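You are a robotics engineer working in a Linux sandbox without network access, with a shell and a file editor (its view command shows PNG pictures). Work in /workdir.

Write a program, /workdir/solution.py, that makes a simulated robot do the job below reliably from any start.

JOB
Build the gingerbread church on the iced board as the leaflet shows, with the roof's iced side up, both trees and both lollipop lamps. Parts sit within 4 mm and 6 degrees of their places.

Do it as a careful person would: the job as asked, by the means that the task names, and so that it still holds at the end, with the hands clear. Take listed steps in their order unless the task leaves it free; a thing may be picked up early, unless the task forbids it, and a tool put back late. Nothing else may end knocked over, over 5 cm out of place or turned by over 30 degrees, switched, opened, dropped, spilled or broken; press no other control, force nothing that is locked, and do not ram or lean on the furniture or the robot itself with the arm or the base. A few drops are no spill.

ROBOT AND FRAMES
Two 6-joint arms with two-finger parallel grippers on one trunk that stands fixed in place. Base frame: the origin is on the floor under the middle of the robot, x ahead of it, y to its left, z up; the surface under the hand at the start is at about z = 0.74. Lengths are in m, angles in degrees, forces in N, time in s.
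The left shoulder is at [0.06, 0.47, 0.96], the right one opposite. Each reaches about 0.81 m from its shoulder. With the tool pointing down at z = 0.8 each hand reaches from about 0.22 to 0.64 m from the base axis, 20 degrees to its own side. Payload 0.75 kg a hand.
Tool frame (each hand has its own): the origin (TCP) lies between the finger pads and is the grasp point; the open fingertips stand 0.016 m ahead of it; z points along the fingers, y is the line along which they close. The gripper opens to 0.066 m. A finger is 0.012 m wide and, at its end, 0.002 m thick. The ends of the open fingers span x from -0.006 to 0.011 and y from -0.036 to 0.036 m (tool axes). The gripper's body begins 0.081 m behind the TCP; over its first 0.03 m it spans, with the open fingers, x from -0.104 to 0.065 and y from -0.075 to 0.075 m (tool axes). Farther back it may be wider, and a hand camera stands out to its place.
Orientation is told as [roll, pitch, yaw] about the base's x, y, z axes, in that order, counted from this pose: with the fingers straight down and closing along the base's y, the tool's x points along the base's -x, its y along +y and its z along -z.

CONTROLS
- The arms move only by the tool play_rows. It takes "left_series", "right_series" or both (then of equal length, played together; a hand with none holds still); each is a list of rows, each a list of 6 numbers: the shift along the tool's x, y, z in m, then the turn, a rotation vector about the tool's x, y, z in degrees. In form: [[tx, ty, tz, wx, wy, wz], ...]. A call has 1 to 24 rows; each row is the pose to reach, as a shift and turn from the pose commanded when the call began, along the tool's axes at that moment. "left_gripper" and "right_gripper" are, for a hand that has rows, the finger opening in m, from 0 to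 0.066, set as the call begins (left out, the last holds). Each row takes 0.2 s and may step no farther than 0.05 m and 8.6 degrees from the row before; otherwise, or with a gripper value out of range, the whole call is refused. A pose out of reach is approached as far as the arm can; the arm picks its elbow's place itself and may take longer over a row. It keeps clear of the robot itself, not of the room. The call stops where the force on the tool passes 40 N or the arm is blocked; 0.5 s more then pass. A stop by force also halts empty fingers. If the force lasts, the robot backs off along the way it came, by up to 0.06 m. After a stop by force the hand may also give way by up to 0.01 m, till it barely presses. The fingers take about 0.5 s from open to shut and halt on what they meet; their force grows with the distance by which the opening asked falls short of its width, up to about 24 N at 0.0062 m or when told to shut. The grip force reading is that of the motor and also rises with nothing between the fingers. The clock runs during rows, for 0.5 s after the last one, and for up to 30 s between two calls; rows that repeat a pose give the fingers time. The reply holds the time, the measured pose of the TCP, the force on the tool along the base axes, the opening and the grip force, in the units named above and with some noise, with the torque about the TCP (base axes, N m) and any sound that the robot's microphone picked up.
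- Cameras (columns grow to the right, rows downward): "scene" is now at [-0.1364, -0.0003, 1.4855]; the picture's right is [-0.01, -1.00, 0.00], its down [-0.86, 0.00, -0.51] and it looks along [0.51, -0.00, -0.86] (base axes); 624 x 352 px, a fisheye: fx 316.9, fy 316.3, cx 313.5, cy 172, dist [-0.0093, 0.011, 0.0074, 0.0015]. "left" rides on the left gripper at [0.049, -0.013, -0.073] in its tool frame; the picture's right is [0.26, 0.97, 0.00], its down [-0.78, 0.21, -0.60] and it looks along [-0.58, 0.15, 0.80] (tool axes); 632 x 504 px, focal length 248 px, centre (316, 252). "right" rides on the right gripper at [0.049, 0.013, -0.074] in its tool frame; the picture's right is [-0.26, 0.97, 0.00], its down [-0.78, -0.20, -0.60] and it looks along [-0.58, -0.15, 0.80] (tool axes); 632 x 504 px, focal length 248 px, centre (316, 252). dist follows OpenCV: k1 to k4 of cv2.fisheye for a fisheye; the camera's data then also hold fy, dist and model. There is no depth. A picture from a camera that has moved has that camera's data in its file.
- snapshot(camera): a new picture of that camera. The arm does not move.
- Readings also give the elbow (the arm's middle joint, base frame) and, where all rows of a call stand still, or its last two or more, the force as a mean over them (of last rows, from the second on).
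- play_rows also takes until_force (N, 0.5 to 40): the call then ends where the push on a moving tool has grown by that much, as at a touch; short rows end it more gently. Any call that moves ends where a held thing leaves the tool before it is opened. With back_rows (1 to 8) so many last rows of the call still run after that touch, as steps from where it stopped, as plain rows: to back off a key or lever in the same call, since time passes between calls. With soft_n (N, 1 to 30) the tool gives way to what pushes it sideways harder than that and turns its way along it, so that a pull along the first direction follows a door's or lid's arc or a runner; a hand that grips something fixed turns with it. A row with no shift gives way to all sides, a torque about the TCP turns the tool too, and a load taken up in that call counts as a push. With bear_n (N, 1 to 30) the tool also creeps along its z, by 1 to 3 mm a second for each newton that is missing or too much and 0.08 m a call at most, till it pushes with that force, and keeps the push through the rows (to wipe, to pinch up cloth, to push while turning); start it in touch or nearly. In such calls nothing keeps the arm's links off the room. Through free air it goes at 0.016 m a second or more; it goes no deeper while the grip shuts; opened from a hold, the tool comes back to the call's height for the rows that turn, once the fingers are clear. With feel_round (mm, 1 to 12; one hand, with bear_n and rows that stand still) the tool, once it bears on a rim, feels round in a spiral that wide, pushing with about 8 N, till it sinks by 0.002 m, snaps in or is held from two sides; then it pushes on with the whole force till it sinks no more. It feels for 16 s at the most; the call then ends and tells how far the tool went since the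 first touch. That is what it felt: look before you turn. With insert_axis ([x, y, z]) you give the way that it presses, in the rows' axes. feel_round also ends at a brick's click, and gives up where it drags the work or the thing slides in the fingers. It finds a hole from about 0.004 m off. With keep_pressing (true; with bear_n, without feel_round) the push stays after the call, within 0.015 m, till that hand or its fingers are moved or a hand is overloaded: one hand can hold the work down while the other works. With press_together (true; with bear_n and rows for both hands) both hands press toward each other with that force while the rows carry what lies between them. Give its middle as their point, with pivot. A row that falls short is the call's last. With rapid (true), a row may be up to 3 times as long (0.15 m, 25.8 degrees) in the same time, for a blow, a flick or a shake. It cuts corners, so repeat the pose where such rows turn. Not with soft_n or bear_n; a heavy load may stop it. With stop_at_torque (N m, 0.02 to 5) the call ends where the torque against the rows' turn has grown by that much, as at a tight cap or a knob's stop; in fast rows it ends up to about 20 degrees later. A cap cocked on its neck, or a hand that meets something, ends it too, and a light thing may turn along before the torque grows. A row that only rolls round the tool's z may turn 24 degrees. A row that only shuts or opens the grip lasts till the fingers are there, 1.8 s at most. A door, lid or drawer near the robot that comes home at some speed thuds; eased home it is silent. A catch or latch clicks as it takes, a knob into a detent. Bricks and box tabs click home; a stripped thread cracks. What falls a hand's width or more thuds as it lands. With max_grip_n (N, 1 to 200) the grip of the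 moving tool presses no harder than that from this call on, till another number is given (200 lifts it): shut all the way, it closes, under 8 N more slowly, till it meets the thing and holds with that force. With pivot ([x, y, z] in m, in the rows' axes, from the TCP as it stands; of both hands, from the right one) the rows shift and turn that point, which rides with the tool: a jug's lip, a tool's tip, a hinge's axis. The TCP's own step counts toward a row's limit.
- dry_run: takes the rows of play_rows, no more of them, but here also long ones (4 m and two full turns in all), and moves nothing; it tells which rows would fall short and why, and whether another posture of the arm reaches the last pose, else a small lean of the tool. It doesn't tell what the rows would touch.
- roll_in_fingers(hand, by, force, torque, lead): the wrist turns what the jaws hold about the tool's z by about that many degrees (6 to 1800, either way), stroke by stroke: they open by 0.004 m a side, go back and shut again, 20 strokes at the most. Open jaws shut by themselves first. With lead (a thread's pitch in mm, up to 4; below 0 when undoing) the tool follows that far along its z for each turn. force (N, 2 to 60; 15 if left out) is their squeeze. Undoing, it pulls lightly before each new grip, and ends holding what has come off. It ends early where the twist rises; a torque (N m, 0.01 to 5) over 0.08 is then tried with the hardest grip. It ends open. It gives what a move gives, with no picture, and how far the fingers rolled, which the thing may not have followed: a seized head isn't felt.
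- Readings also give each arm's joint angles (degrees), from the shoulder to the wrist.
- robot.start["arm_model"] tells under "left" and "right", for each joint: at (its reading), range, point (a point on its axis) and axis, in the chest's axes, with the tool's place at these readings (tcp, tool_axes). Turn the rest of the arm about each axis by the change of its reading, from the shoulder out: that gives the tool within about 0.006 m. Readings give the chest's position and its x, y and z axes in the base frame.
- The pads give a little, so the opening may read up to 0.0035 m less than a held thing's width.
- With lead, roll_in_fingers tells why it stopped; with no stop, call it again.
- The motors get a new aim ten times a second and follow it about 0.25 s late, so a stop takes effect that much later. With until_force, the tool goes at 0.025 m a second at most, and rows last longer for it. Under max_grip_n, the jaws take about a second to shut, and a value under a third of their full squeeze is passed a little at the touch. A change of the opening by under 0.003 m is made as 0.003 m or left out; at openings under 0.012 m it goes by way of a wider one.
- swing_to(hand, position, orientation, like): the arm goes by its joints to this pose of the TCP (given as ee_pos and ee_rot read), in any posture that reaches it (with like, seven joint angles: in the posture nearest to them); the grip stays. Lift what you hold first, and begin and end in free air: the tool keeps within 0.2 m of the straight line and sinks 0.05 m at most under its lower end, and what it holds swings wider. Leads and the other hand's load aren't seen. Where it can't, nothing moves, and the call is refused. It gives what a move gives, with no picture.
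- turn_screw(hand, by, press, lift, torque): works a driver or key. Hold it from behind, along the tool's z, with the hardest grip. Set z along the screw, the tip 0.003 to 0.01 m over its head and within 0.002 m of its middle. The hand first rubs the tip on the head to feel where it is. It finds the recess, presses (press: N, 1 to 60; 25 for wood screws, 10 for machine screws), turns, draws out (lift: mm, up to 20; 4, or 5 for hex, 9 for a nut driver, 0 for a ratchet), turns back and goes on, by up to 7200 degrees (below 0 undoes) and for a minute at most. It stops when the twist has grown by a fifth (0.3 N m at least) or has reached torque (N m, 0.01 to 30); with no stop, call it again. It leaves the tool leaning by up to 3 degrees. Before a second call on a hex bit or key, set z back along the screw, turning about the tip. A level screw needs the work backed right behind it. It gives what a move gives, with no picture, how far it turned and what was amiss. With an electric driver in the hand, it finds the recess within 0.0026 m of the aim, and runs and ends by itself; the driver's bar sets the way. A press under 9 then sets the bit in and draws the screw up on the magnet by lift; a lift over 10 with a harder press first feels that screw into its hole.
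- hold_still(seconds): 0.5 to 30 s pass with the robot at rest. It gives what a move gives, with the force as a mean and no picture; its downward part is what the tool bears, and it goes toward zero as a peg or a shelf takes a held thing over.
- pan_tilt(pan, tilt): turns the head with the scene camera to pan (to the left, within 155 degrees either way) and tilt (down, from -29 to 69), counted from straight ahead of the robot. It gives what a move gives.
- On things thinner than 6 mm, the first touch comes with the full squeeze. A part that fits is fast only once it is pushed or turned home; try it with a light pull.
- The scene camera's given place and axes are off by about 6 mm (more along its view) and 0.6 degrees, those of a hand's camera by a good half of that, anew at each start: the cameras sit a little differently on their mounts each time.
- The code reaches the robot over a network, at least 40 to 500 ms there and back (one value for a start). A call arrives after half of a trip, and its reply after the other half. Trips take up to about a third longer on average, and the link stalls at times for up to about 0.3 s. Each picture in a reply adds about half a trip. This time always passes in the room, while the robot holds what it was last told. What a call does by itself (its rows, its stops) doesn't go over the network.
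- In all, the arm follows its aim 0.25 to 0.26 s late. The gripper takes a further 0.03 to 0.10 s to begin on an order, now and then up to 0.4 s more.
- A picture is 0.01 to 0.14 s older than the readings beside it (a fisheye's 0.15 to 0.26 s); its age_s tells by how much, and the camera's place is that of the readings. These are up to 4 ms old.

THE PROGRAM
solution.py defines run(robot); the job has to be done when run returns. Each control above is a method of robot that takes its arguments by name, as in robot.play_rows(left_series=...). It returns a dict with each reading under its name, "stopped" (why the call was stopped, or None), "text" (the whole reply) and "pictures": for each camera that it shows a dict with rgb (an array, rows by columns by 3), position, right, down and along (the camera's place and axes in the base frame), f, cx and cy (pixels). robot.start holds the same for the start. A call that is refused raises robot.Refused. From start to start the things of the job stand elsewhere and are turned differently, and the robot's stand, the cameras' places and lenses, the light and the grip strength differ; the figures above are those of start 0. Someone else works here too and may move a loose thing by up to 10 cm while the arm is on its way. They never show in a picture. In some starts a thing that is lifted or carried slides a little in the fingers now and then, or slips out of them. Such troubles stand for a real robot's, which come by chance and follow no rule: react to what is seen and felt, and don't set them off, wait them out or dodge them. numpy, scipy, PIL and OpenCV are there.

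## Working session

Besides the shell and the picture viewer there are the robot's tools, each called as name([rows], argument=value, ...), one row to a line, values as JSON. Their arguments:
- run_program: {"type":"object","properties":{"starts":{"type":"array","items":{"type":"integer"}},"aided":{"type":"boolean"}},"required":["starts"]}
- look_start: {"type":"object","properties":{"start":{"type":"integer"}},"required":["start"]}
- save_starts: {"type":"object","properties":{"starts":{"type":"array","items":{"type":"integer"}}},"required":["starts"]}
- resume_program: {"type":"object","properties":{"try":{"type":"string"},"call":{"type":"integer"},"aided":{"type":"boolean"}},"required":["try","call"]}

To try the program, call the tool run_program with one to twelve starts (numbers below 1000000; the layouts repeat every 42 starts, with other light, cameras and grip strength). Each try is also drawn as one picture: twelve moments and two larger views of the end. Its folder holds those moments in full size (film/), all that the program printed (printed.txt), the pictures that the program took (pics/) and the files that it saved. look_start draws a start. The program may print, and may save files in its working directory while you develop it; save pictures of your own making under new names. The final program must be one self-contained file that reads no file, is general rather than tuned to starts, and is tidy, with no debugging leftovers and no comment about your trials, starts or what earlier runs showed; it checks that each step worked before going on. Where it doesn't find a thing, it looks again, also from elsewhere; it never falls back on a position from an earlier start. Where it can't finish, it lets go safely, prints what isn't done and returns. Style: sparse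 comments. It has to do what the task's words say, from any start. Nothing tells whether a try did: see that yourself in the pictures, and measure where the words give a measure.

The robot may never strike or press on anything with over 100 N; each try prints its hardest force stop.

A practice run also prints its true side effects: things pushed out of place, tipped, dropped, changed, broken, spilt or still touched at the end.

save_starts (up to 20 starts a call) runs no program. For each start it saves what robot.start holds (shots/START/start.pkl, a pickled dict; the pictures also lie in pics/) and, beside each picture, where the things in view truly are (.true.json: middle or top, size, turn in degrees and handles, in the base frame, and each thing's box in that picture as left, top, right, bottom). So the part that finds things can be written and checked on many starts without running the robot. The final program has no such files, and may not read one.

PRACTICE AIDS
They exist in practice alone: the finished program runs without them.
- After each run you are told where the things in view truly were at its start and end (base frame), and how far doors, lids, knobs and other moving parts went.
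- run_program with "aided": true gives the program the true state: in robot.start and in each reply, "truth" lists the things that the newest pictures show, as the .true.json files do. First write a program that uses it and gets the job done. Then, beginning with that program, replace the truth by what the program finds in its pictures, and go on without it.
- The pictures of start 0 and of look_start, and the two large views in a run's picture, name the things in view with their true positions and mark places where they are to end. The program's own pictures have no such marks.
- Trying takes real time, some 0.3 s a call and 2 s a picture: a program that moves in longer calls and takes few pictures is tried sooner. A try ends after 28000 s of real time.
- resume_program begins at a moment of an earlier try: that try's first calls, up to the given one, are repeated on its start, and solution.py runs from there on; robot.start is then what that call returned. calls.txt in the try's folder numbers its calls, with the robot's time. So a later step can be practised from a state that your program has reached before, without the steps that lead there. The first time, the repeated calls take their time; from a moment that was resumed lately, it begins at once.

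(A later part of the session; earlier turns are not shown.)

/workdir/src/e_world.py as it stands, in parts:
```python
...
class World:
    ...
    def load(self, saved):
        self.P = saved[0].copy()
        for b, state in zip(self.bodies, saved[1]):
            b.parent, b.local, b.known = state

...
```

```bash
cd /workdir && awk '$1>=174 && $1<=222' runs/062_start92/log.txt | grep -v uncert | cut -c1-4,16-190; python3 - <<'EOF'
import pickle,numpy as np
np.set_printoptions(suppress=True,precision=2,linewidth=200)
M=pickle.load(open('/workdir/runs/062_start92/moves.pkl','rb'))
for n,side,q0,path,cmd,q,held in M:
    if 128<=n<=170 and side=='left': print(n,len(path),'goal',np.degrees(path[-1]),'lead',np.degrees(cmd-path[-1]),'err',np.degrees(q-path[-1]))
EOF
```

```text
 174 sink part [ -0.2  -0.2  32.0 mm   0.0   0.2   0.2 deg] step 1.5 f [ 3.6 -4.3  4. ] 
 175 sink part [  0.8   0.3  31.8 mm   0.1   0.0   0.2 deg] step 1.5 f [ 5.7 -6.8  5. ] 
 175 peck nave wall 41 CAUGHT (30.3s)
 176 line l off [ -1.6   1.6  -4.5 mm   0.4   0.3  -0.0 deg] f [ 0.4 -0.3 -4.1] part [ -1.1  -1.6  46.5 mm  -0.2   0.4   0.1 deg] 
 177 look l bo0:49/146 nawa3:67/125 ga6:4/207 ca19:67/53 
 179 look r bo0:52/372 ritr2:76/72 nawa3:62/150 ga5:72/202 ga6:36/163 lotowa10:83/17 lotrha14:80/128 lo22:68/90 
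 182 look r bo0:62/137 nawa3:57/167 ga5:69/130 ga6:38/187 ca19:81/64 
 182 measure_held nave wall in hand [  2.7  -0.1  53.4 mm -178.3   0.1 -23.8 deg] true-est [-1.1  1.8  0.5] tilt 0 yaw -90.0 (27.8s)
 183 line l off [ -0.2   0.3   1.2 mm   0.0   0.0  -0.0 deg] f [ 0.6 -2.4  2.4] part [ -0.4   0.5  44.9 mm   0.0   0.0   0.0 deg]
 184 look r bo0:62/139 nawa3:55/166 ga5:66/123 ga6:40/187 ca19:83/57 
 185 sink part [ -0.5   0.3  36.8 mm  -0.0   0.3   0.2 deg] step 6.9 f [ 0.5 -1.9  1.5] 
 186 sink part [ -1.4  -0.3  32.6 mm  -0.1   0.4   0.2 deg] step 1.5 f [-5.5  6.2  1. ] 
 187 sink part [ -0.9   0.2  32.5 mm  -0.0   0.3   0.2 deg] step 1.5 f [-1.3 -1.   2.7] 
 188 sink part [ -0.8   0.5  32.2 mm  -0.0   0.3   0.2 deg] step 1.5 f [-3.5  3.5  2.9] 
 189 sink part [ -0.6   0.6  32.1 mm  -0.0   0.2   0.1 deg] step 1.5 f [-4.2  3.2  3.8] 
 190 sink part [ -0.2   1.1  32.1 mm  -0.0   0.1   0.1 deg] step 1.5 f [-6.2  6.   3.2] 
 190 peck nave wall 41 CAUGHT (15.3s)
 191 line l off [ -0.3   0.9  -4.5 mm   0.5   0.3  -0.2 deg] f [-0.6  0.8 -3.6] part [ -1.6   0.5  46.5 mm  -0.3   0.6  -0.2 deg] 
 192 look l bo0:49/165 nawa3:63/119 ga6:5/210 ca19:68/52 
 195 look r bo0:55/370 ritr2:66/302 nawa3:69/184 ga5:62/213 ga6:27/264 lotowa10:62/137 lotowa11:74/301 uptowa12:78/202 lotrha14:75/102 lotrha15:76/133 uptrha16:74/30 
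 199 look r bo0:51/476 ritr2:70/23 nawa3:64/177 ga5:73/236 ga6:7/202 lotowa10:74/289 lotrha14:79/13 ca19:67/155 sp20:83/100 
 202 look r bo0:61/105 nawa3:65/214 ga5:74/133 ga6:22/271 
 202 FAILED in measure_held things do not look as expected around the held nave wall
 203 line l off [ -0.1   0.1  -5.2 mm   0.2   0.0  -0.1 deg] f [ 5.2 -5.7  0.1] part [  0.8   1.7  83.8 mm   0.2  -0.3  -0.2 deg] (4.5s)
 203 FAILED in seat things do not look as expected around the held nave wall
 209 look r bo0:61/269 ritr2:61/185 ga5:80/218 ga6:15/275 lotowa10:67/241 lotowa11:77/113 lotrha14:72/123 
 212 look r bo0:63/191 ritr2:70/267 ga5:76/14 ga6:21/243 lotowa10:59/172 lotowa11:78/90 uptowa12:77/67 lotrha14:81/116 lotrha15:75/124 uptrha16:75/114 uptrha17:78/46 ca19:63/84 
 215 look r bo0:31/139 ritr2:72/258 ga5:64/50 ga6:6/272 lotowa10:73/262 lotowa11:85/15 lotrha14:78/71 lotrha15:77/104 uptrha16:76/113 cr18:72/11 ca19:69/217 sp20:78/88 
 215 confirm gable False true-est - (31.9s)
 215 lose gable 
 215 checkpoint 215
 215 ===== 1 gable
 218 look r bo0:52/333 ritr2:69/96 ga5:78/242 lotrha14:78/144 lotrha15:66/29 ca19:68/117 
 218 hunt gable [420. -13. 760.] 0.73 [0.02 1.   0.  ] [-1.5  2.6  1.1] tilt 90 yaw -1.0 
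 220 look r bo0:65/245 ga5:78/307 ga6:70/336 ca19:64/54 lo22:64/86 
 220 confirm gable True true-est [-1.4  2.3  1.1] tilt 90 yaw -1.0 (9.5s)
 220 search gable (24.8s)
 220 plan l [-53. -14.  49.] dir [ 0.  1. -0.] > r [-3. -0. 99.] dir [ 0.  0. -1.] release [  0.0   0.0   0.0 mm  -0.0   0.0   0.0 deg] cost 16.7 
 222 FAILED in close_on no free way for the left arm
 222 FAILED in take no free way for the left arm
 222 FAILED in carry no free way for the left arm
 222 checkpoint 222
 222 ===== 1 gable
129 10 goal [ -47.31   59.89   27.18   -9.18   82.92 -135.76] lead [ 0.29 -2.43 -0.13 -0.17 -0.07  0.22] err [ 0.08 -0.45  1.05  0.06 -0.43  0.11]
131 10 goal [ -47.23   59.82   27.34   -9.38   82.84 -135.61] lead [-0.04 -2.37 -0.16 -0.17 -0.05  0.21] err [ 0.02 -0.48  1.05 -0.01 -0.58 -0.08]
133 5 goal [ -47.22   59.63   26.41   -9.47   83.76 -135.7 ] lead [-0.04 -0.62 -0.97  0.01  0.18 -0.23] err [-0.01  0.45 -0.42  0.1   0.29  0.22]
138 7 goal [ -47.28   59.66   27.59   -9.17   82.73 -135.91] lead [-0.36 -2.33 -0.17 -0.17 -0.03  0.21] err [-0.03 -0.52  1.26  0.   -0.66  0.13]
140 11 goal [ -47.26   59.91   27.1    -9.22   83.11 -135.9 ] lead [ 0.29 -2.29 -0.2  -0.17 -0.01  0.19] err [ 0.12 -0.31 -1.1  -0.01  1.01  0.02]
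141 7 goal [ -47.26   59.89   27.14   -9.22   83.09 -135.9 ] lead [-0.36 -2.25 -0.17 -0.17 -0.03  0.19] err [-0.08 -0.24 -0.04 -0.    0.15  0.01]
150 9 goal [ -47.42   59.51   26.58   -9.11   83.67 -136.08] lead [-0.04 -0.63 -0.93  0.01  0.15 -0.24] err [ 0.02 -0.1   1.38 -0.02 -0.58  0.51]
154 10 goal [ -47.36   60.12   26.68   -8.97   83.34 -135.98] lead [ 0.29 -2.23 -0.18 -0.16 -0.03  0.19] err [ 0.04 -0.5   1.4  -0.06 -0.69  0.23]
156 11 goal [ -47.28   60.1    26.72   -9.17   83.37 -135.82] lead [ 0.29 -2.19 -0.21 -0.17 -0.    0.17] err [ 0.01  0.54 -0.69  0.    0.6  -0.03]
157 11 goal [ -47.28   60.1    26.73   -9.17   83.36 -135.82] lead [-0.04 -2.19 -0.18 -0.17 -0.03  0.17] err [-0.01 -0.18  0.54  0.09 -0.15 -0.07]
158 11 goal [ -47.28   60.1    26.73   -9.17   83.36 -135.82] lead [-0.04 -2.17 -0.21 -0.17 -0.02  0.17] err [-0.02  0.69 -1.49  0.04  0.92 -0.26]
164 12 goal [ -47.29   60.13   33.36   -9.41   76.83 -134.56] lead [-0.04 -0.61 -0.18 -0.17 -0.04  0.17] err [ 0.02  0.51 -0.46  0.11  0.45 -0.09]
166 11 goal [ -47.22   59.86   33.9    -9.66   76.41 -134.38] lead [ 0.29 -0.64 -0.16 -0.17 -0.06  0.18] err [ 0.26 -0.09  0.91 -0.08 -0.19  0.23]
167 11 goal [ -47.22   59.86   33.9    -9.66   76.4  -134.38] lead [-0.38 -0.64 -0.18 -0.16 -0.05  0.16] err [-0.18 -0.16  0.58  0.15 -0.44  0.06]
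168 11 goal [ -47.22   59.85   33.92   -9.66   76.4  -134.38] lead [ 0.27 -0.64 -0.21 -0.16 -0.03  0.16] err [ 0.14  0.52 -0.95  0.03  0.83  0.07]
169 10 goal [ -47.22   59.85   33.92   -9.66   76.4  -134.38] lead [-0.36 -0.68 -0.21 -0.16 -0.03  0.16] err [ 0.05  0.63 -0.01  0.18  0.18 -0.08]
```

```bash
cd /workdir && wc -l src/*.py && python3 te.py 062 2>&1 | cut -c1-220
```

```text
   286 src/a_base.py
   132 src/b_shapes.py
   167 src/c_edges.py
    66 src/d_kin.py
   236 src/e_world.py
   159 src/f_hand.py
    97 src/g_routes.py
   193 src/h_sight.py
   310 src/i_plan.py
   527 src/j_work.py
  2173 total
062_start103 upper walls true [-0.1  1.7] est [-0.5  1.6] | cap true [] est [0.4 1.2] spire [0.4 1.1] cross [0.5 1.6] | worst tower wall [-0.2  2.3] | lamps [2, 0] []
      stick [array([ 1.5, -0.8])] est u 1.5 v -0.7 | panels [array([ 1.5, -0.4]), array([-0.5, -1.2])] est u 1.5 -0.2
062_start104 upper walls true [ 0.1 -1.1] est [ 0.2 -1. ] | cap true [] est [1.7 1. ] spire [0.8 0.2] cross [ 0.8 -0.2] | worst tree half [ 0.4 -1.8] | lamps [0, 0] []
      stick [array([1.5, 0.7])] est u 1.5 v 0.0 | panels [array([-0.3,  0. ]), array([1.4, 0.1])] est u 0.0 1.9
062_start111 upper walls true [0.  0.3] est [-0.2 -0.1] | cap true [array([-1.1, -1.7])] est [-1.5 -1.3] spire [-1.5 -1.7] cross [-1.  -1.1] | worst cap [-1.1 -1.7] | lamps [0, 0] []
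      stick [array([ 0.6, -0.4])] est u 0.4 v -0.6 | panels [array([-2., -0.]), array([ 0.2, -1. ])] est u -1.6 -0.5
062_start116 upper walls true [0.6 0.5] est [0.2 0.8] | cap true [] est [-1.9 -0.5] spire [-2.1 -1.4] cross [-1.7 -1.5] | worst tree half [0.4 1.6] | lamps [0, 0] []
      stick [] est u -1.6 v -0.4 | panels [array([-1.2, -0.4]), array([-0.7, -0.5])] est u -1.1 -0.9
062_start121 upper walls true [0.1 1.1] est [0.1 0.9] | cap true [] est [-1.4  1.7] spire [-1.7  2.4] cross [-1.6  2.2] | worst tower wall [0.8 2.2] | lamps [0, 0] []
      stick [array([ 1.8, -0. ])] est u 1.3 v 0.1 | panels [array([-0.9,  0.3]), array([-1.3,  0.7])] est u -1.0 -1.6
062_start84 upper walls true [ 1.2 -0.2] est [0.6 1.4] | cap true [] est [1.2 0.7] spire [0.8 1. ] cross [1.2 1.6] | worst panel [-2.9  0. ] | lamps [0, 0] []
      stick [] est u -1.5 v 0.3 | panels [array([-0.3,  0.9]), array([-2.9,  0. ])] est u -0.2 -2.2
Traceback (most recent call last):
  File "/workdir/te.py", line 28, in <module>
    print(f[5:-8],'upper walls true',np.mean(tw,0) if tw else '-','est',(est[6]+est[7])[:2]/2,'| cap true',[e for k,n,e,d in rows if k=='cap'],'est',est[10][:2],'spire',est[12][:2],'cross',est[13][:2],
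                                                                                                                                                                                             ~~~^^^^
KeyError: 13
```

```bash
cd /workdir && cat src/j_work.py
```

```text
# ---------------------------------------------------------------- the work

DOUBTFUL = 2


def squeeze(kind, width):
    """In N. A lamp's head and the spire dent, and plates crack when they are pressed edge to edge."""
    return {'lollipop': 3, 'spire': 5}.get(kind, 8 if width > 25 else 18)


class Builder(Planner):
    """Finds the parts, carries each to its place and checks it there."""

    def __init__(self, robot):
        super().__init__(robot)
        self.goals, self.confirmed = leaflet(), None

    def find_from_above(self, body):
        for hand in self.hands:
            self.park(hand)
        for pan, tilt in ((0, 52), (0, 42), (25, 55), (-25, 55)):
            self.robot.pan_tilt(pan=pan, tilt=tilt)
            if self.find_big(self.picture('scene', self.head), body):
                return
        raise Failed('the %s was not found' % body.kind)

    def overview(self, hand, spot, bodies, error, distance=260):
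        """A picture from high up, searched for the parts that are missing. Returns whether it fitted."""
        picture = self.watch(hand, spot, bodies, error, (distance - 20, distance + 20), elevations=(45, 88), room=28)
        for part in self.parts if picture else ():
            if not part.known:
                self.hunt(part, picture, hand.camera)
        return bool(picture)

    def calibrate(self, hand, tray):
        """Looks at a tray and at the board from three sides each. Returns whether the pictures agree."""
        outward = 1 if hand.side == 'left' else -1
        error = np.eye(len(self.world.P))[np.r_[hand.joints.slot, hand.camera.slot]]
        error *= np.repeat([300, 100, 1 / MM], [6, 3, 3])[:, None]
        tours = {tray: [(-50, 100, 30, 290), (-190, 30, 20, 260), (-190, 170, 20, 260)], self.board: [(0, 0, 0, 260)] * 3}
        for body, stops in tours.items():
            bodies = [b for b in self.things if body in (b, b.parent)]
            fitted = [self.overview(hand, apply(body.pose, np.array([x, outward * y, z]) * MM), bodies, error, distance)
                      for x, y, z, distance in stops]
            if sum(fitted) < 2:
                return False
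        return True

    def survey(self):
        for hand in self.hands:
            self.anchor(hand, self.home(hand))
        for body in (*self.trays, self.board):
            self.find_from_above(body)
        self.leaflet_anchor = self.trays[0].pose
        for hand, tray in zip(self.hands, self.trays):
            saved = self.world.save()
            for _ in range(4):
                if self.calibrate(hand, tray):
                    break
                self.world.load(saved)
                for body in (tray, self.board):
                    self.find_from_above(body)
            else:
                raise Failed("the %s camera's pictures do not agree" % hand.side)
            self.park(hand)
        self.surveyed = True
        for part in self.parts:
            if not part.known:
                part.local = self.trays[part.kind != 'lollipop'].pose @ shift(-210)
                with contextlib.suppress(Failed):
                    self.search(part)

    def free_hand_near(self, spot):
        return min((hand for hand in self.hands if not hand.held), key=lambda hand: norm(SHOULDER[hand.side] - spot))

    def pose_error(self, body, against):
        error = self.error_rows(body, [against], moved(EYE, body.middle), [20, 20, 20])
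        return error * (np.r_[norm(np.cross(body.pose[:3, 2], np.eye(3))), 1, 1, 1][:, None] if body.kind in BARRELS else 1)

    def confirm(self, body, views=3, tolerance=1.3):
        """Looks from a few sides; returns whether the body is where it is thought to be."""
        hand, fits, placed = self.free_hand_near(body.middle), [], body.parent is self.board
        self.park(self.other(hand))
        for _ in range(views):
            error = self.pose_error(body, self.board if placed else hand.camera)
            if self.watch(hand, body.middle, [body] + [self.board] * placed, error, suspects=[body]) and body.seen > 20:
                fits.append(body.fit)
                if body.fit > World.GOOD and self.uncertainty(error) < tolerance:
                    break
        body.strikes, self.confirmed = 0, body
        if placed:
            return not fits or max(fits) > World.FAIR + 0.05
        return len(fits) > 0 and np.mean(fits[-2:]) > World.GOOD - 0.05

    def lose(self, part):
        self.world.attach(part, None, part.pose, spread(0, 0))
        part.known = False
        for goal in self.goals:
            goal.part = None if goal.part is part else goal.part

    def search(self, part):
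        """Looks over the table, first where the part was last."""
        last = np.r_[part.middle[:2], TABLE]
        spots = [np.array([x, y, TABLE]) for x in (0.3, 0.45, 0.6) for y in np.arange(-0.5, 0.7, 0.16)]
        for spot in ([last, last] if last[0] > 0.1 else []) + sorted(spots, key=lambda spot: norm(spot - last)):
            hand = self.free_hand_near(spot)
            self.park(self.other(hand))
            self.overview(hand, spot, [self.board], np.zeros((1, len(self.world.P))), 240)
            if part.known and self.confirm(part):
                return
            part.known = False
        raise Failed('the %s was not found' % part.kind)

    def draw_board_near(self):
        """Slides the board toward the robot by a lamp socket, so that both arms reach all of it."""
        board, T = self.board, self.board.pose
        front = apply(T, board.shape.corners)[:, 0].min()
        way = min(T[0, 3] - 0.35, front - (self.leaflet_anchor[0, 3] - 0.28)) / MM

        def run_up(b):
            gaps = [b.shape.clearance(BOARD_SLAB.skin, inv(b.pose) @ shift(-d) @ T) for d in np.arange(0, max(way, 0) + 5, 5)]
            return next((5 * k - 5 for k, gap in enumerate(gaps) if gap < min(gaps[0] - 1, 5)), way)

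        for part in self.parts:
            if part.known and not part.parent and run_up(part) < way - 25:
                self.put_aside(part, [(board.shape, shift(-way) @ T)])
        way = min(run_up(b) for b in self.things if b.known and not b.parent and b is not board)
        if way < 25:
            return
        G = np.array([shift(u, FRONT_V, 7) @ spin @ turn('y', tilt) @ DOWN @ shift(-3, 0, -12)
                      for u in LAMP_U for spin in SPINS for tilt in (-30, -15, 0, 15, 30)])
        stage = Stage(self.hands, T[None], norm(G[:, :3, 3]) / (40 * MM) + 8 * G[:, 2, 2], G, [34] * len(G), [34] * len(G), 0,
                      self.obstacles())
        best = stage.settle(np.array([reach_cost(hand, np.array([T @ G, shift(-way) @ T @ G])) for hand in self.hands]))
        if best:
            hand = self.hands[best[0]]
            self.park(self.other(hand))
            self.close_on(hand, board, G[best[1]], 18)
            before = hand.tool.pose
            self.line(hand, shift(-way) @ before, 8)
            after = moved(board.pose, (hand.tool.pose - before)[:3, 3] * [1, 1, 0])
            self.world.attach(board, None, after, level(5, 2, 0.3, 0.5), moved(EYE, hand.tool.pose[:3, 3]))
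            self.let_go(hand, 40)
            self.look(hand, [board])
            board.strikes = DOUBTFUL if board.fit < World.GOOD else 0
            self.park(hand)

    def pinch(self, hand, width):
        """Asks for a stick's very width until the fingers catch it; asked for less, they would crush it."""
        for _ in range(14):
            self.grip(hand, width + 0.1, 5, max_grip_n=200)
            if not hand.empty(width):
                return
            self.grip(hand, self.rng.uniform(9, 14), 3)

    def close_on(self, hand, body, G, width):
        before, around = body.pose @ G @ shift(z=-BACK_OFF), self.obstacles([body], [self.other(hand)])
        narrow = max((opened(body.kind, width, room) for room in (ROOM_TO_GRASP, 12, ROOM_TO_LET_GO)),
                     key=lambda w: w / 10 + around.clearance(gripper_skin(w), body.pose @ G, 4))
        obstacles = self.obstacles(arms=[self.other(hand)])
        free = [w for w in (Hand.WIDE, 45) if obstacles.clearance(hand.skin(hand.solve(before)[0], w)) > 10]
        self.go(hand, before, max(free + [narrow]))
        expected = body.middle
        self.look(hand, [body] * (self.other(hand).held is not body))
        least, self.confirmed = 0.12 if body is self.confirmed else World.FAIR, None
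        if body.seen > 25 and body.fit < least or norm(body.middle - expected) > 6 * MM:
            body.strikes = DOUBTFUL
            raise Failed('the %s is not where it was' % body.kind)
        self.grip(hand, narrow)
        for _ in range(3):
            self.line(hand, body.pose @ G @ shift(z=-22))
            self.line(hand, body.pose @ G, 6)
            if apart(hand.tool.pose, body.pose @ G)[0] < 3:
                break
        if width < Hand.THIN:
            self.pinch(hand, width)
        else:
            self.grip(hand, 0, 6, max_grip_n=squeeze(body.kind, width))
        if hand.empty(width) or hand.opening > width + 2:
            self.let_go(hand, narrow)
            self.world.loosen(body, spread(3, 4) if body in self.parts else level(3, 4))
            body.strikes = DOUBTFUL
            raise Failed('the fingers missed the ' + body.kind)

    def take(self, hand, part, G, width):
        self.close_on(hand, part, G, width)
        slid = expm(logm(inv(part.pose @ G) @ hand.tool.pose) * [0, 1, 0, 1, 0, 1])
        self.world.attach(part, hand.tool, hand.tool.pose @ inv(G @ slid), spread((1, 2, 1), (1, 0.3, 1)), hand.tool.pose)
        hand.held, hand.width = part, width

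    def pick_up(self, part, lift):
        """Takes a part, wherever it is to go. Returns the hand, or None if neither can."""
        G, widths, costs = grasps(part.kind)
        stage = self.picking(part, G, widths, costs + 0.5 * self.rng.random(len(costs)), lift)
        if not (best := stage.settle(0)):
            return None
        hand = self.hands[best[0]]
        self.park(self.other(hand))
        self.take(hand, part, inv(part.pose) @ stage.chosen[best] @ G[best[1]], widths[best[1]])
        return hand

    def put_aside(self, part, keep_clear=(), goal=None):
        """Lays a part on the open table and finds it there. Returns whether it could be picked up."""
        hand = self.holder(part)
        if not hand and self.confirm(part) and (hand := self.pick_up(part, 40)):
            self.line(hand, shift(z=40) @ hand.tool.pose, 7)
        if hand:
            self.set_down(hand, keep_clear, goal)
            self.search(part)
        return bool(hand)

    def let_go(self, hand, opening):
        self.follow(hand, [hand.q])  # An arm that still presses would spring aside.
        if hand.held:
            self.grip(hand, hand.width + 3.2, 4)  # Between close fingers it cannot start to topple.
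        self.grip(hand, opening, 3)
        hand.held = None
        self.line(hand, hand.tool.pose @ shift(z=-BACK_OFF), 7)

    def measure_held(self, hand, against, focus, tolerance, keep_clear=()):
        """Looks at the held part with the other hand until its pose is known well enough."""
        part, watcher = hand.held, self.other(hand)
        self.world.loosen(part, spread((0.5, 3, 0.5), (1.5, 0.1, 1.5)), hand.tool.pose)
        spin = 0 if part.kind in BARRELS else part.shape.radius / MM / 2
        error = self.error_rows(part, against, moved(part.pose, focus - part.pose[:3, 3]), [20, 20, spin])
        bodies, fits = [part] + [b for b in against if b.shape], []
        for _ in range(3):
            if self.watch(watcher, focus, bodies, error, suspects=bodies, extra=keep_clear) and part.seen > 25:
                fits.append(min(b.fit for b in bodies if b.seen > 25))
                if fits[-1] > World.FAIR and self.uncertainty(error) < tolerance:
                    return
        if fits and fits[-1] < World.FAIR and np.mean(fits) < World.FAIR + 0.07:
            raise Failed('things do not look as expected around the held ' + part.kind)

    def measure_over(self, goal, hand, T):
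        """Measures the held part against what it is to stand on, leaving the way to the tool pose T free."""
        self.look(hand, [self.board])
        way = gripper(T, Hand.WIDE) + gripper(T @ shift(z=-BACK_OFF), Hand.WIDE) + gripper(shift(z=goal.hover) @ T, Hand.WIDE)
        self.measure_held(hand, [g.part for g in goal.supports] or [self.board], hand.held.pose[:3, 3] - [0, 0, 10 * MM], 0.9, way)

    def carry(self, part, goal):
        """Brings the part above its place. Returns the hand and the pose, relative to the target, to let go at."""
        for k in range(8):
            if hand := self.holder(part):
                self.park(self.other(hand))
            holds, release, cost = self.plan(part, goal)
            awkward = not holds or part.kind == 'lollipop' and cost > 16 and not k
            if awkward and part.kind in BARRELS and self.put_aside(part, goal=goal):
                continue
            if not holds:
                raise Failed('no way to carry the ' + part.kind)
            if not hand:
                hand, G, width, _ = holds[0]
                self.park(self.other(hand))
                self.take(hand, part, G, width)
                self.line(hand, shift(z=40) @ hand.tool.pose, 7)
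                continue
            planned, other = inv(part.local), self.other(hand)
            if len(holds) > 1:
                _, G, width, at = holds[1]
                self.go(hand, at @ planned)
                self.measure_held(hand, [other.camera], part.middle, 1.5)
            else:
                T = self.board.pose @ goal.target() @ release @ planned
                self.go(hand, shift(z=goal.hover) @ T)
                self.measure_over(goal, hand, T)
            mm, degrees = apart(planned, inv(part.local))
            if mm > 4 or degrees > 7:
                continue
            if len(holds) == 1:
                return hand, release
            self.take(other, part, G, width)
            self.let_go(hand, opened(part.kind, hand.width, ROOM_TO_GRASP))
        raise Failed('the %s never came to lie well in a hand' % part.kind)

    def glance(self, goal, hand):
        """The other hand looks again, from where it is. Returns whether it clearly saw the held part."""
        self.world.loosen(hand.held, spread((0.1, 1, 0.1), (0.5, 0.03, 0.5)), hand.tool.pose)
        self.look(self.other(hand), [hand.held] + [g.part for g in goal.supports])
        return hand.held.seen > 40 and hand.held.fit > World.FAIR

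    def peck(self, goal, hand, place, top, bottom):
        """Lines the part up just above a tight passage and sinks, barely pressing. Returns whether it got through."""
        part = hand.held

        def height():
            return (part.pose - place(0))[2, 3] / MM

        for k in range(5):
            above, low = (place(top + lift) @ inv(part.local) for lift in (10, 3))
            self.follow(hand, self.line_path(hand, hand.tool.pose, above, 4) + self.line_path(hand, above, low, 4))
            if not k:
                self.glance(goal, hand)
            point = part.pose[:3, 3] + [0, 0, top * MM / 3]
            off = logm(moved(place(top + 3), -point) @ inv(moved(part.pose, -point)))
            if not top or norm(off * [15, 15, 30, 1 / MM, 1 / MM, 0]) < 0.6 + 0.15 * k:
                break
        level = (top + 3 + height()) / 2
        for aim in [*np.arange(top - 3.5, -2, -1.5), -2.5]:
            self.sink(hand, level - aim)
            level = aim
            if height() - aim > goal.lag:
                return False
            if bottom and height() < bottom - 4:
                break
        return True

    def seat(self, goal, hand, release):
        """Lowers the part into its place, measuring anew wherever it catches, and lets go."""
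        part, aim = hand.held, np.zeros(2)

        def place(lift):
            return shift(*aim, lift) @ self.board.pose @ goal.target(lift) @ release

        def height():
            return (part.pose - place(0))[2, 3] / MM

        def rise(to):
            self.line(hand, shift(z=max(to - height(), 0)) @ hand.tool.pose, 4)

        def measure():
            self.world.loosen(self.board, level(0.1, 0.4))
            for support in goal.supports:
                self.world.loosen(support.part, spread(0.4, 0.3))
            self.measure_over(goal, hand, place(0) @ inv(part.local))
            return True

        def landed(check, within):
            return (height() < within + 1 and check()
                    and (apply(part.pose, part.shape.corners) - apply(place(0), part.shape.corners))[:, 2].max() < within * MM)

        try:
            for attempt in range(10):
                spiral = 0.45 * np.sqrt(max(attempt - 1, 0)) * np.array([np.cos(2.4 * attempt), np.sin(2.4 * attempt)])
                gates, aim = goal.ahead(height()), spiral if attempt else self.board.pose[:2, :2] @ goal.toward_place()
                if attempt or height() < gates[0][0] + 7:
                    rise(gates[0][0] + 10)
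                    measure()
                for gate in gates:
                    if not self.peck(goal, hand, place, *gate):
                        break
                within = min(2 + 0.4 * attempt, 3.4)
                if landed(lambda: self.glance(goal, hand), within) or landed(measure, within):
                    break
            else:
                raise Failed('the %s does not go in' % part.kind)
        except Failed:
            rise(goal.hover)
            raise
        if part.kind == 'lollipop':
            self.stand_up(goal, hand)
        self.leave(goal, hand)

    def stand_up(self, goal, hand):
        """Holds a lamp upright in the middle of its socket; let go any other way, it topples and wedges aslant."""
        part, height = hand.held, 3
        for k in range(6):
            plumb = expm(np.r_[np.cross(part.pose[:3, 2], [0, 0, 1]), 0, 0, 0]) @ part.pose
            plumb[:3, 3] = (self.board.pose @ goal.at)[:3, 3]
            above, low = (shift(z=height + lift) @ plumb @ inv(part.local) for lift in (4.5, 0))
            try:
                self.follow(hand, self.line_path(hand, hand.tool.pose, above, 2) + self.line_path(hand, above, low, 1.5))
            except Failed:
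                return
            if k < 2:
                self.glance(goal, hand)
            off = logm(inv(shift(z=height) @ plumb) @ part.pose)
            if norm(off * [60, 60, 0, 1 / MM, 1 / MM, 0.6 / MM]) < 0.6 + 0.1 * k:
                break

    def leave(self, goal, hand):
        """Lets go of the part in its place and looks at what it and its supports do."""
        part, world, supports = hand.held, self.world, [g.part for g in goal.supports]
        world.attach(part, self.board, self.board.pose @ goal.target(), spread(goal.play, 0.8))
        goal.part = part
        self.let_go(hand, opened(part.kind, hand.width, ROOM_TO_LET_GO))
        world.loosen(self.board, level(0.1, 0.3))
        for support in supports:
            world.loosen(support, spread((1, 0.3, 0.3), 0.3))
        fits = []
        for looker in (self.other(hand), hand):
            self.look(looker, [part, *supports])
            fits += [part.fit] if part.seen > 25 else []
        if min(fits, default=0) < World.GOOD - 0.05:
            part.strikes = DOUBTFUL

    def buried(self, part):
        """Whether parts of later steps lie on it."""
        placed = [g.part for g in self.goals if g.part]
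        later = placed[placed.index(part) + 1:] if part in placed else []
        return max(self.world.overlap(part, shift(z=z) @ part.pose, later) for z in (4, 8, 12)) > 1.5

    def straighten(self, goal):
        """Has a close look at a part that seems to stand off, and if it does, puts it in anew."""
        part = goal.part
        goal.nudges -= 1
        self.world.loosen(part, spread(1.5, 1.5))
        release = goal.releases[0][0]
        if not self.confirm(part):
            self.lose(part)
        elif goal.crooked() and (hand := self.pick_up(part, release[2, 3] / MM + goal.gates[-1][0] + 10)):
            if part.kind == 'lollipop':
                with contextlib.suppress(Failed):
                    self.measure_over(goal, hand, hand.tool.pose)
                self.stand_up(goal, hand)
                self.leave(goal, hand)
            else:
                self.seat(goal, hand, release)

    def inspect(self):
        """Looks the finished church over once more, the parts that topple easily first."""
        goals = [goal for goal in self.goals if not self.buried(goal.part)]
        for goal in goals:
            self.world.loosen(goal.part, spread(goal.play, 0.5))
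        for goal in goals[::-1]:
            if self.uncertainty(self.pose_error(goal.part, self.board)) > 1.2 and not self.confirm(goal.part, 2, 1):
                goal.part.strikes = DOUBTFUL

    def tidy_up(self):
        """Parks the arms and has another look at all that is in doubt."""
        for hand in self.hands:
            if hand.held and hand.empty(hand.width):
                self.lose(hand.held)
                hand.held = None
        for hand in sorted(self.hands, key=lambda hand: bool(hand.held)):
            self.park(hand)
        for body in sorted(self.things, key=lambda body: -body.middle[2] if body in self.parts else -9):
            doubtful = body.known and body.strikes >= DOUBTFUL and not self.holder(body)
            if doubtful and not self.buried(body) and not self.confirm(body):
                if body in self.parts:
                    self.lose(body)
                elif body is self.board or any(part.parent is body for part in self.parts):
                    saved = self.world.save()
                    self.find_from_above(body)
                    if not self.confirm(body):
                        self.world.load(saved)
        for goal in self.goals:
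            if goal.part and (goal.part.parent is not self.board or goal.miss() > 3 and not self.buried(goal.part)):
                goal.part = None

    def install(self, goal):
        spare = [p for p in self.parts if p.kind == goal.kind and p not in [g.part for g in self.goals]]
        spare.sort(key=lambda p: (not self.holder(p), not p.known, norm(p.middle - self.board.middle)))
        part = spare[0 if self.holder(spare[0]) else goal.setbacks // 2 % len(spare)]
        if not part.known:
            goal.setbacks += 2
            self.search(part)
            goal.setbacks -= 2
        elif not part.parent and not self.confirm(part):
            self.lose(part)
            raise Failed('the %s is not where it was' % part.kind)
        elif self.holder(part) and goal.setbacks == 4 and part.kind != 'roof panel':
            self.put_aside(part)
        self.seat(goal, *self.carry(part, goal))

    def build(self):
        self.survey()
        for _ in range(3):
            with contextlib.suppress(Failed):
                self.tidy_up()
                self.draw_board_near()
        inspected, goal = False, self.goals[0]
        while goal.setbacks < 7:
            try:
                self.tidy_up()
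                busy = any(hand.held for hand in self.hands)
                askew = [g for g in self.goals if g.part and g.nudges and g.crooked() and not busy and not self.buried(g.part)]
                empty = [g for g in self.goals if not g.part]
                if askew or empty:
                    inspected, goal = False, (askew + empty)[0]
                    (self.straighten if askew else self.install)(goal)
                elif inspected:
                    return
                else:
                    self.inspect()
                    inspected = True
            except Failed as problem:
                goal.setbacks += 1
                print('Trying again:', problem)
        raise Failed('the %s could not be put in its place' % goal.kind)

    def set_down(self, hand, keep_clear=(), goal=None):
        """Lays what the hand holds on a spot of the table with room around it, ready to be taken to the goal."""
        part, options = hand.held, []
        obstacles, things = self.obstacles([part], [self.other(hand)], keep_clear), Obstacles([*self.world.placed([part]), *keep_clear])
        skin = np.r_[gripper_skin(opened(part.kind, hand.width, ROOM_TO_GRASP)), placed_skin(part.shape.skin, part.local)]
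        for k, (x, y, yaw, tilt, roll) in enumerate(self.rng.uniform((-220, -720, 0, 0, 0), (50, 300, 360, 80, 360), (2000, 5))):
            T = turn('z', yaw) @ (turn('y', tilt) @ DOWN @ turn('z', roll) if k % 2 else hand.tool.pose)
            T[:3, 3] += apply(self.leaflet_anchor, np.array([x, y, 0]) * MM) - apply(T @ part.local, part.shape.middle)
            T[2, 3] += TABLE + 3 * MM - (apply(T, skin[:, :3])[:, 2] - skin[:, 3]).min()
            cost = reach_cost(hand, np.array([T, shift(z=50) @ T, T @ shift(z=-BACK_OFF)]))
            if np.isfinite(cost):
                height, room = apply(T @ part.local, part.shape.middle)[2] / MM, things.clearance(part.shape.skin, T @ part.local, 70)
                options.append((cost + height / 2 - room / 10, T))
        free = (T for _, T in sorted(options, key=lambda option: option[0]) if obstacles.clearance(skin, T) > 2)
        spots = list(itertools.islice(free, 14))
        if goal:
            spots.sort(key=lambda T: self.plan(types.SimpleNamespace(kind=part.kind, parent=None, pose=T @ part.local), goal)[2])
        for T in spots:
            if self.travel(hand, hand.solve(shift(z=50) @ T)[0]):
                self.line(hand, T, 5)
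                break
        self.lose(part)
        self.let_go(hand, opened(part.kind, hand.width, ROOM_TO_GRASP))

    def finish(self):
        """Frees and parks the hands, and tells what is not done."""
        for hand in self.hands:
            with contextlib.suppress(Failed):
                if hand.held:
                    self.set_down(hand)
            with contextlib.suppress(Failed):
                self.park(hand)
        for goal in self.goals:
            if not goal.part or goal.miss() > 1:
                print('Not done: %s %s.' % (goal.kind, 'sits askew' if goal.part else 'is not in its place'))


def run(robot):
    builder = Builder(robot)
    try:
        builder.build()
    except Failed as problem:
        print('Giving up:', problem)
    builder.finish()
```

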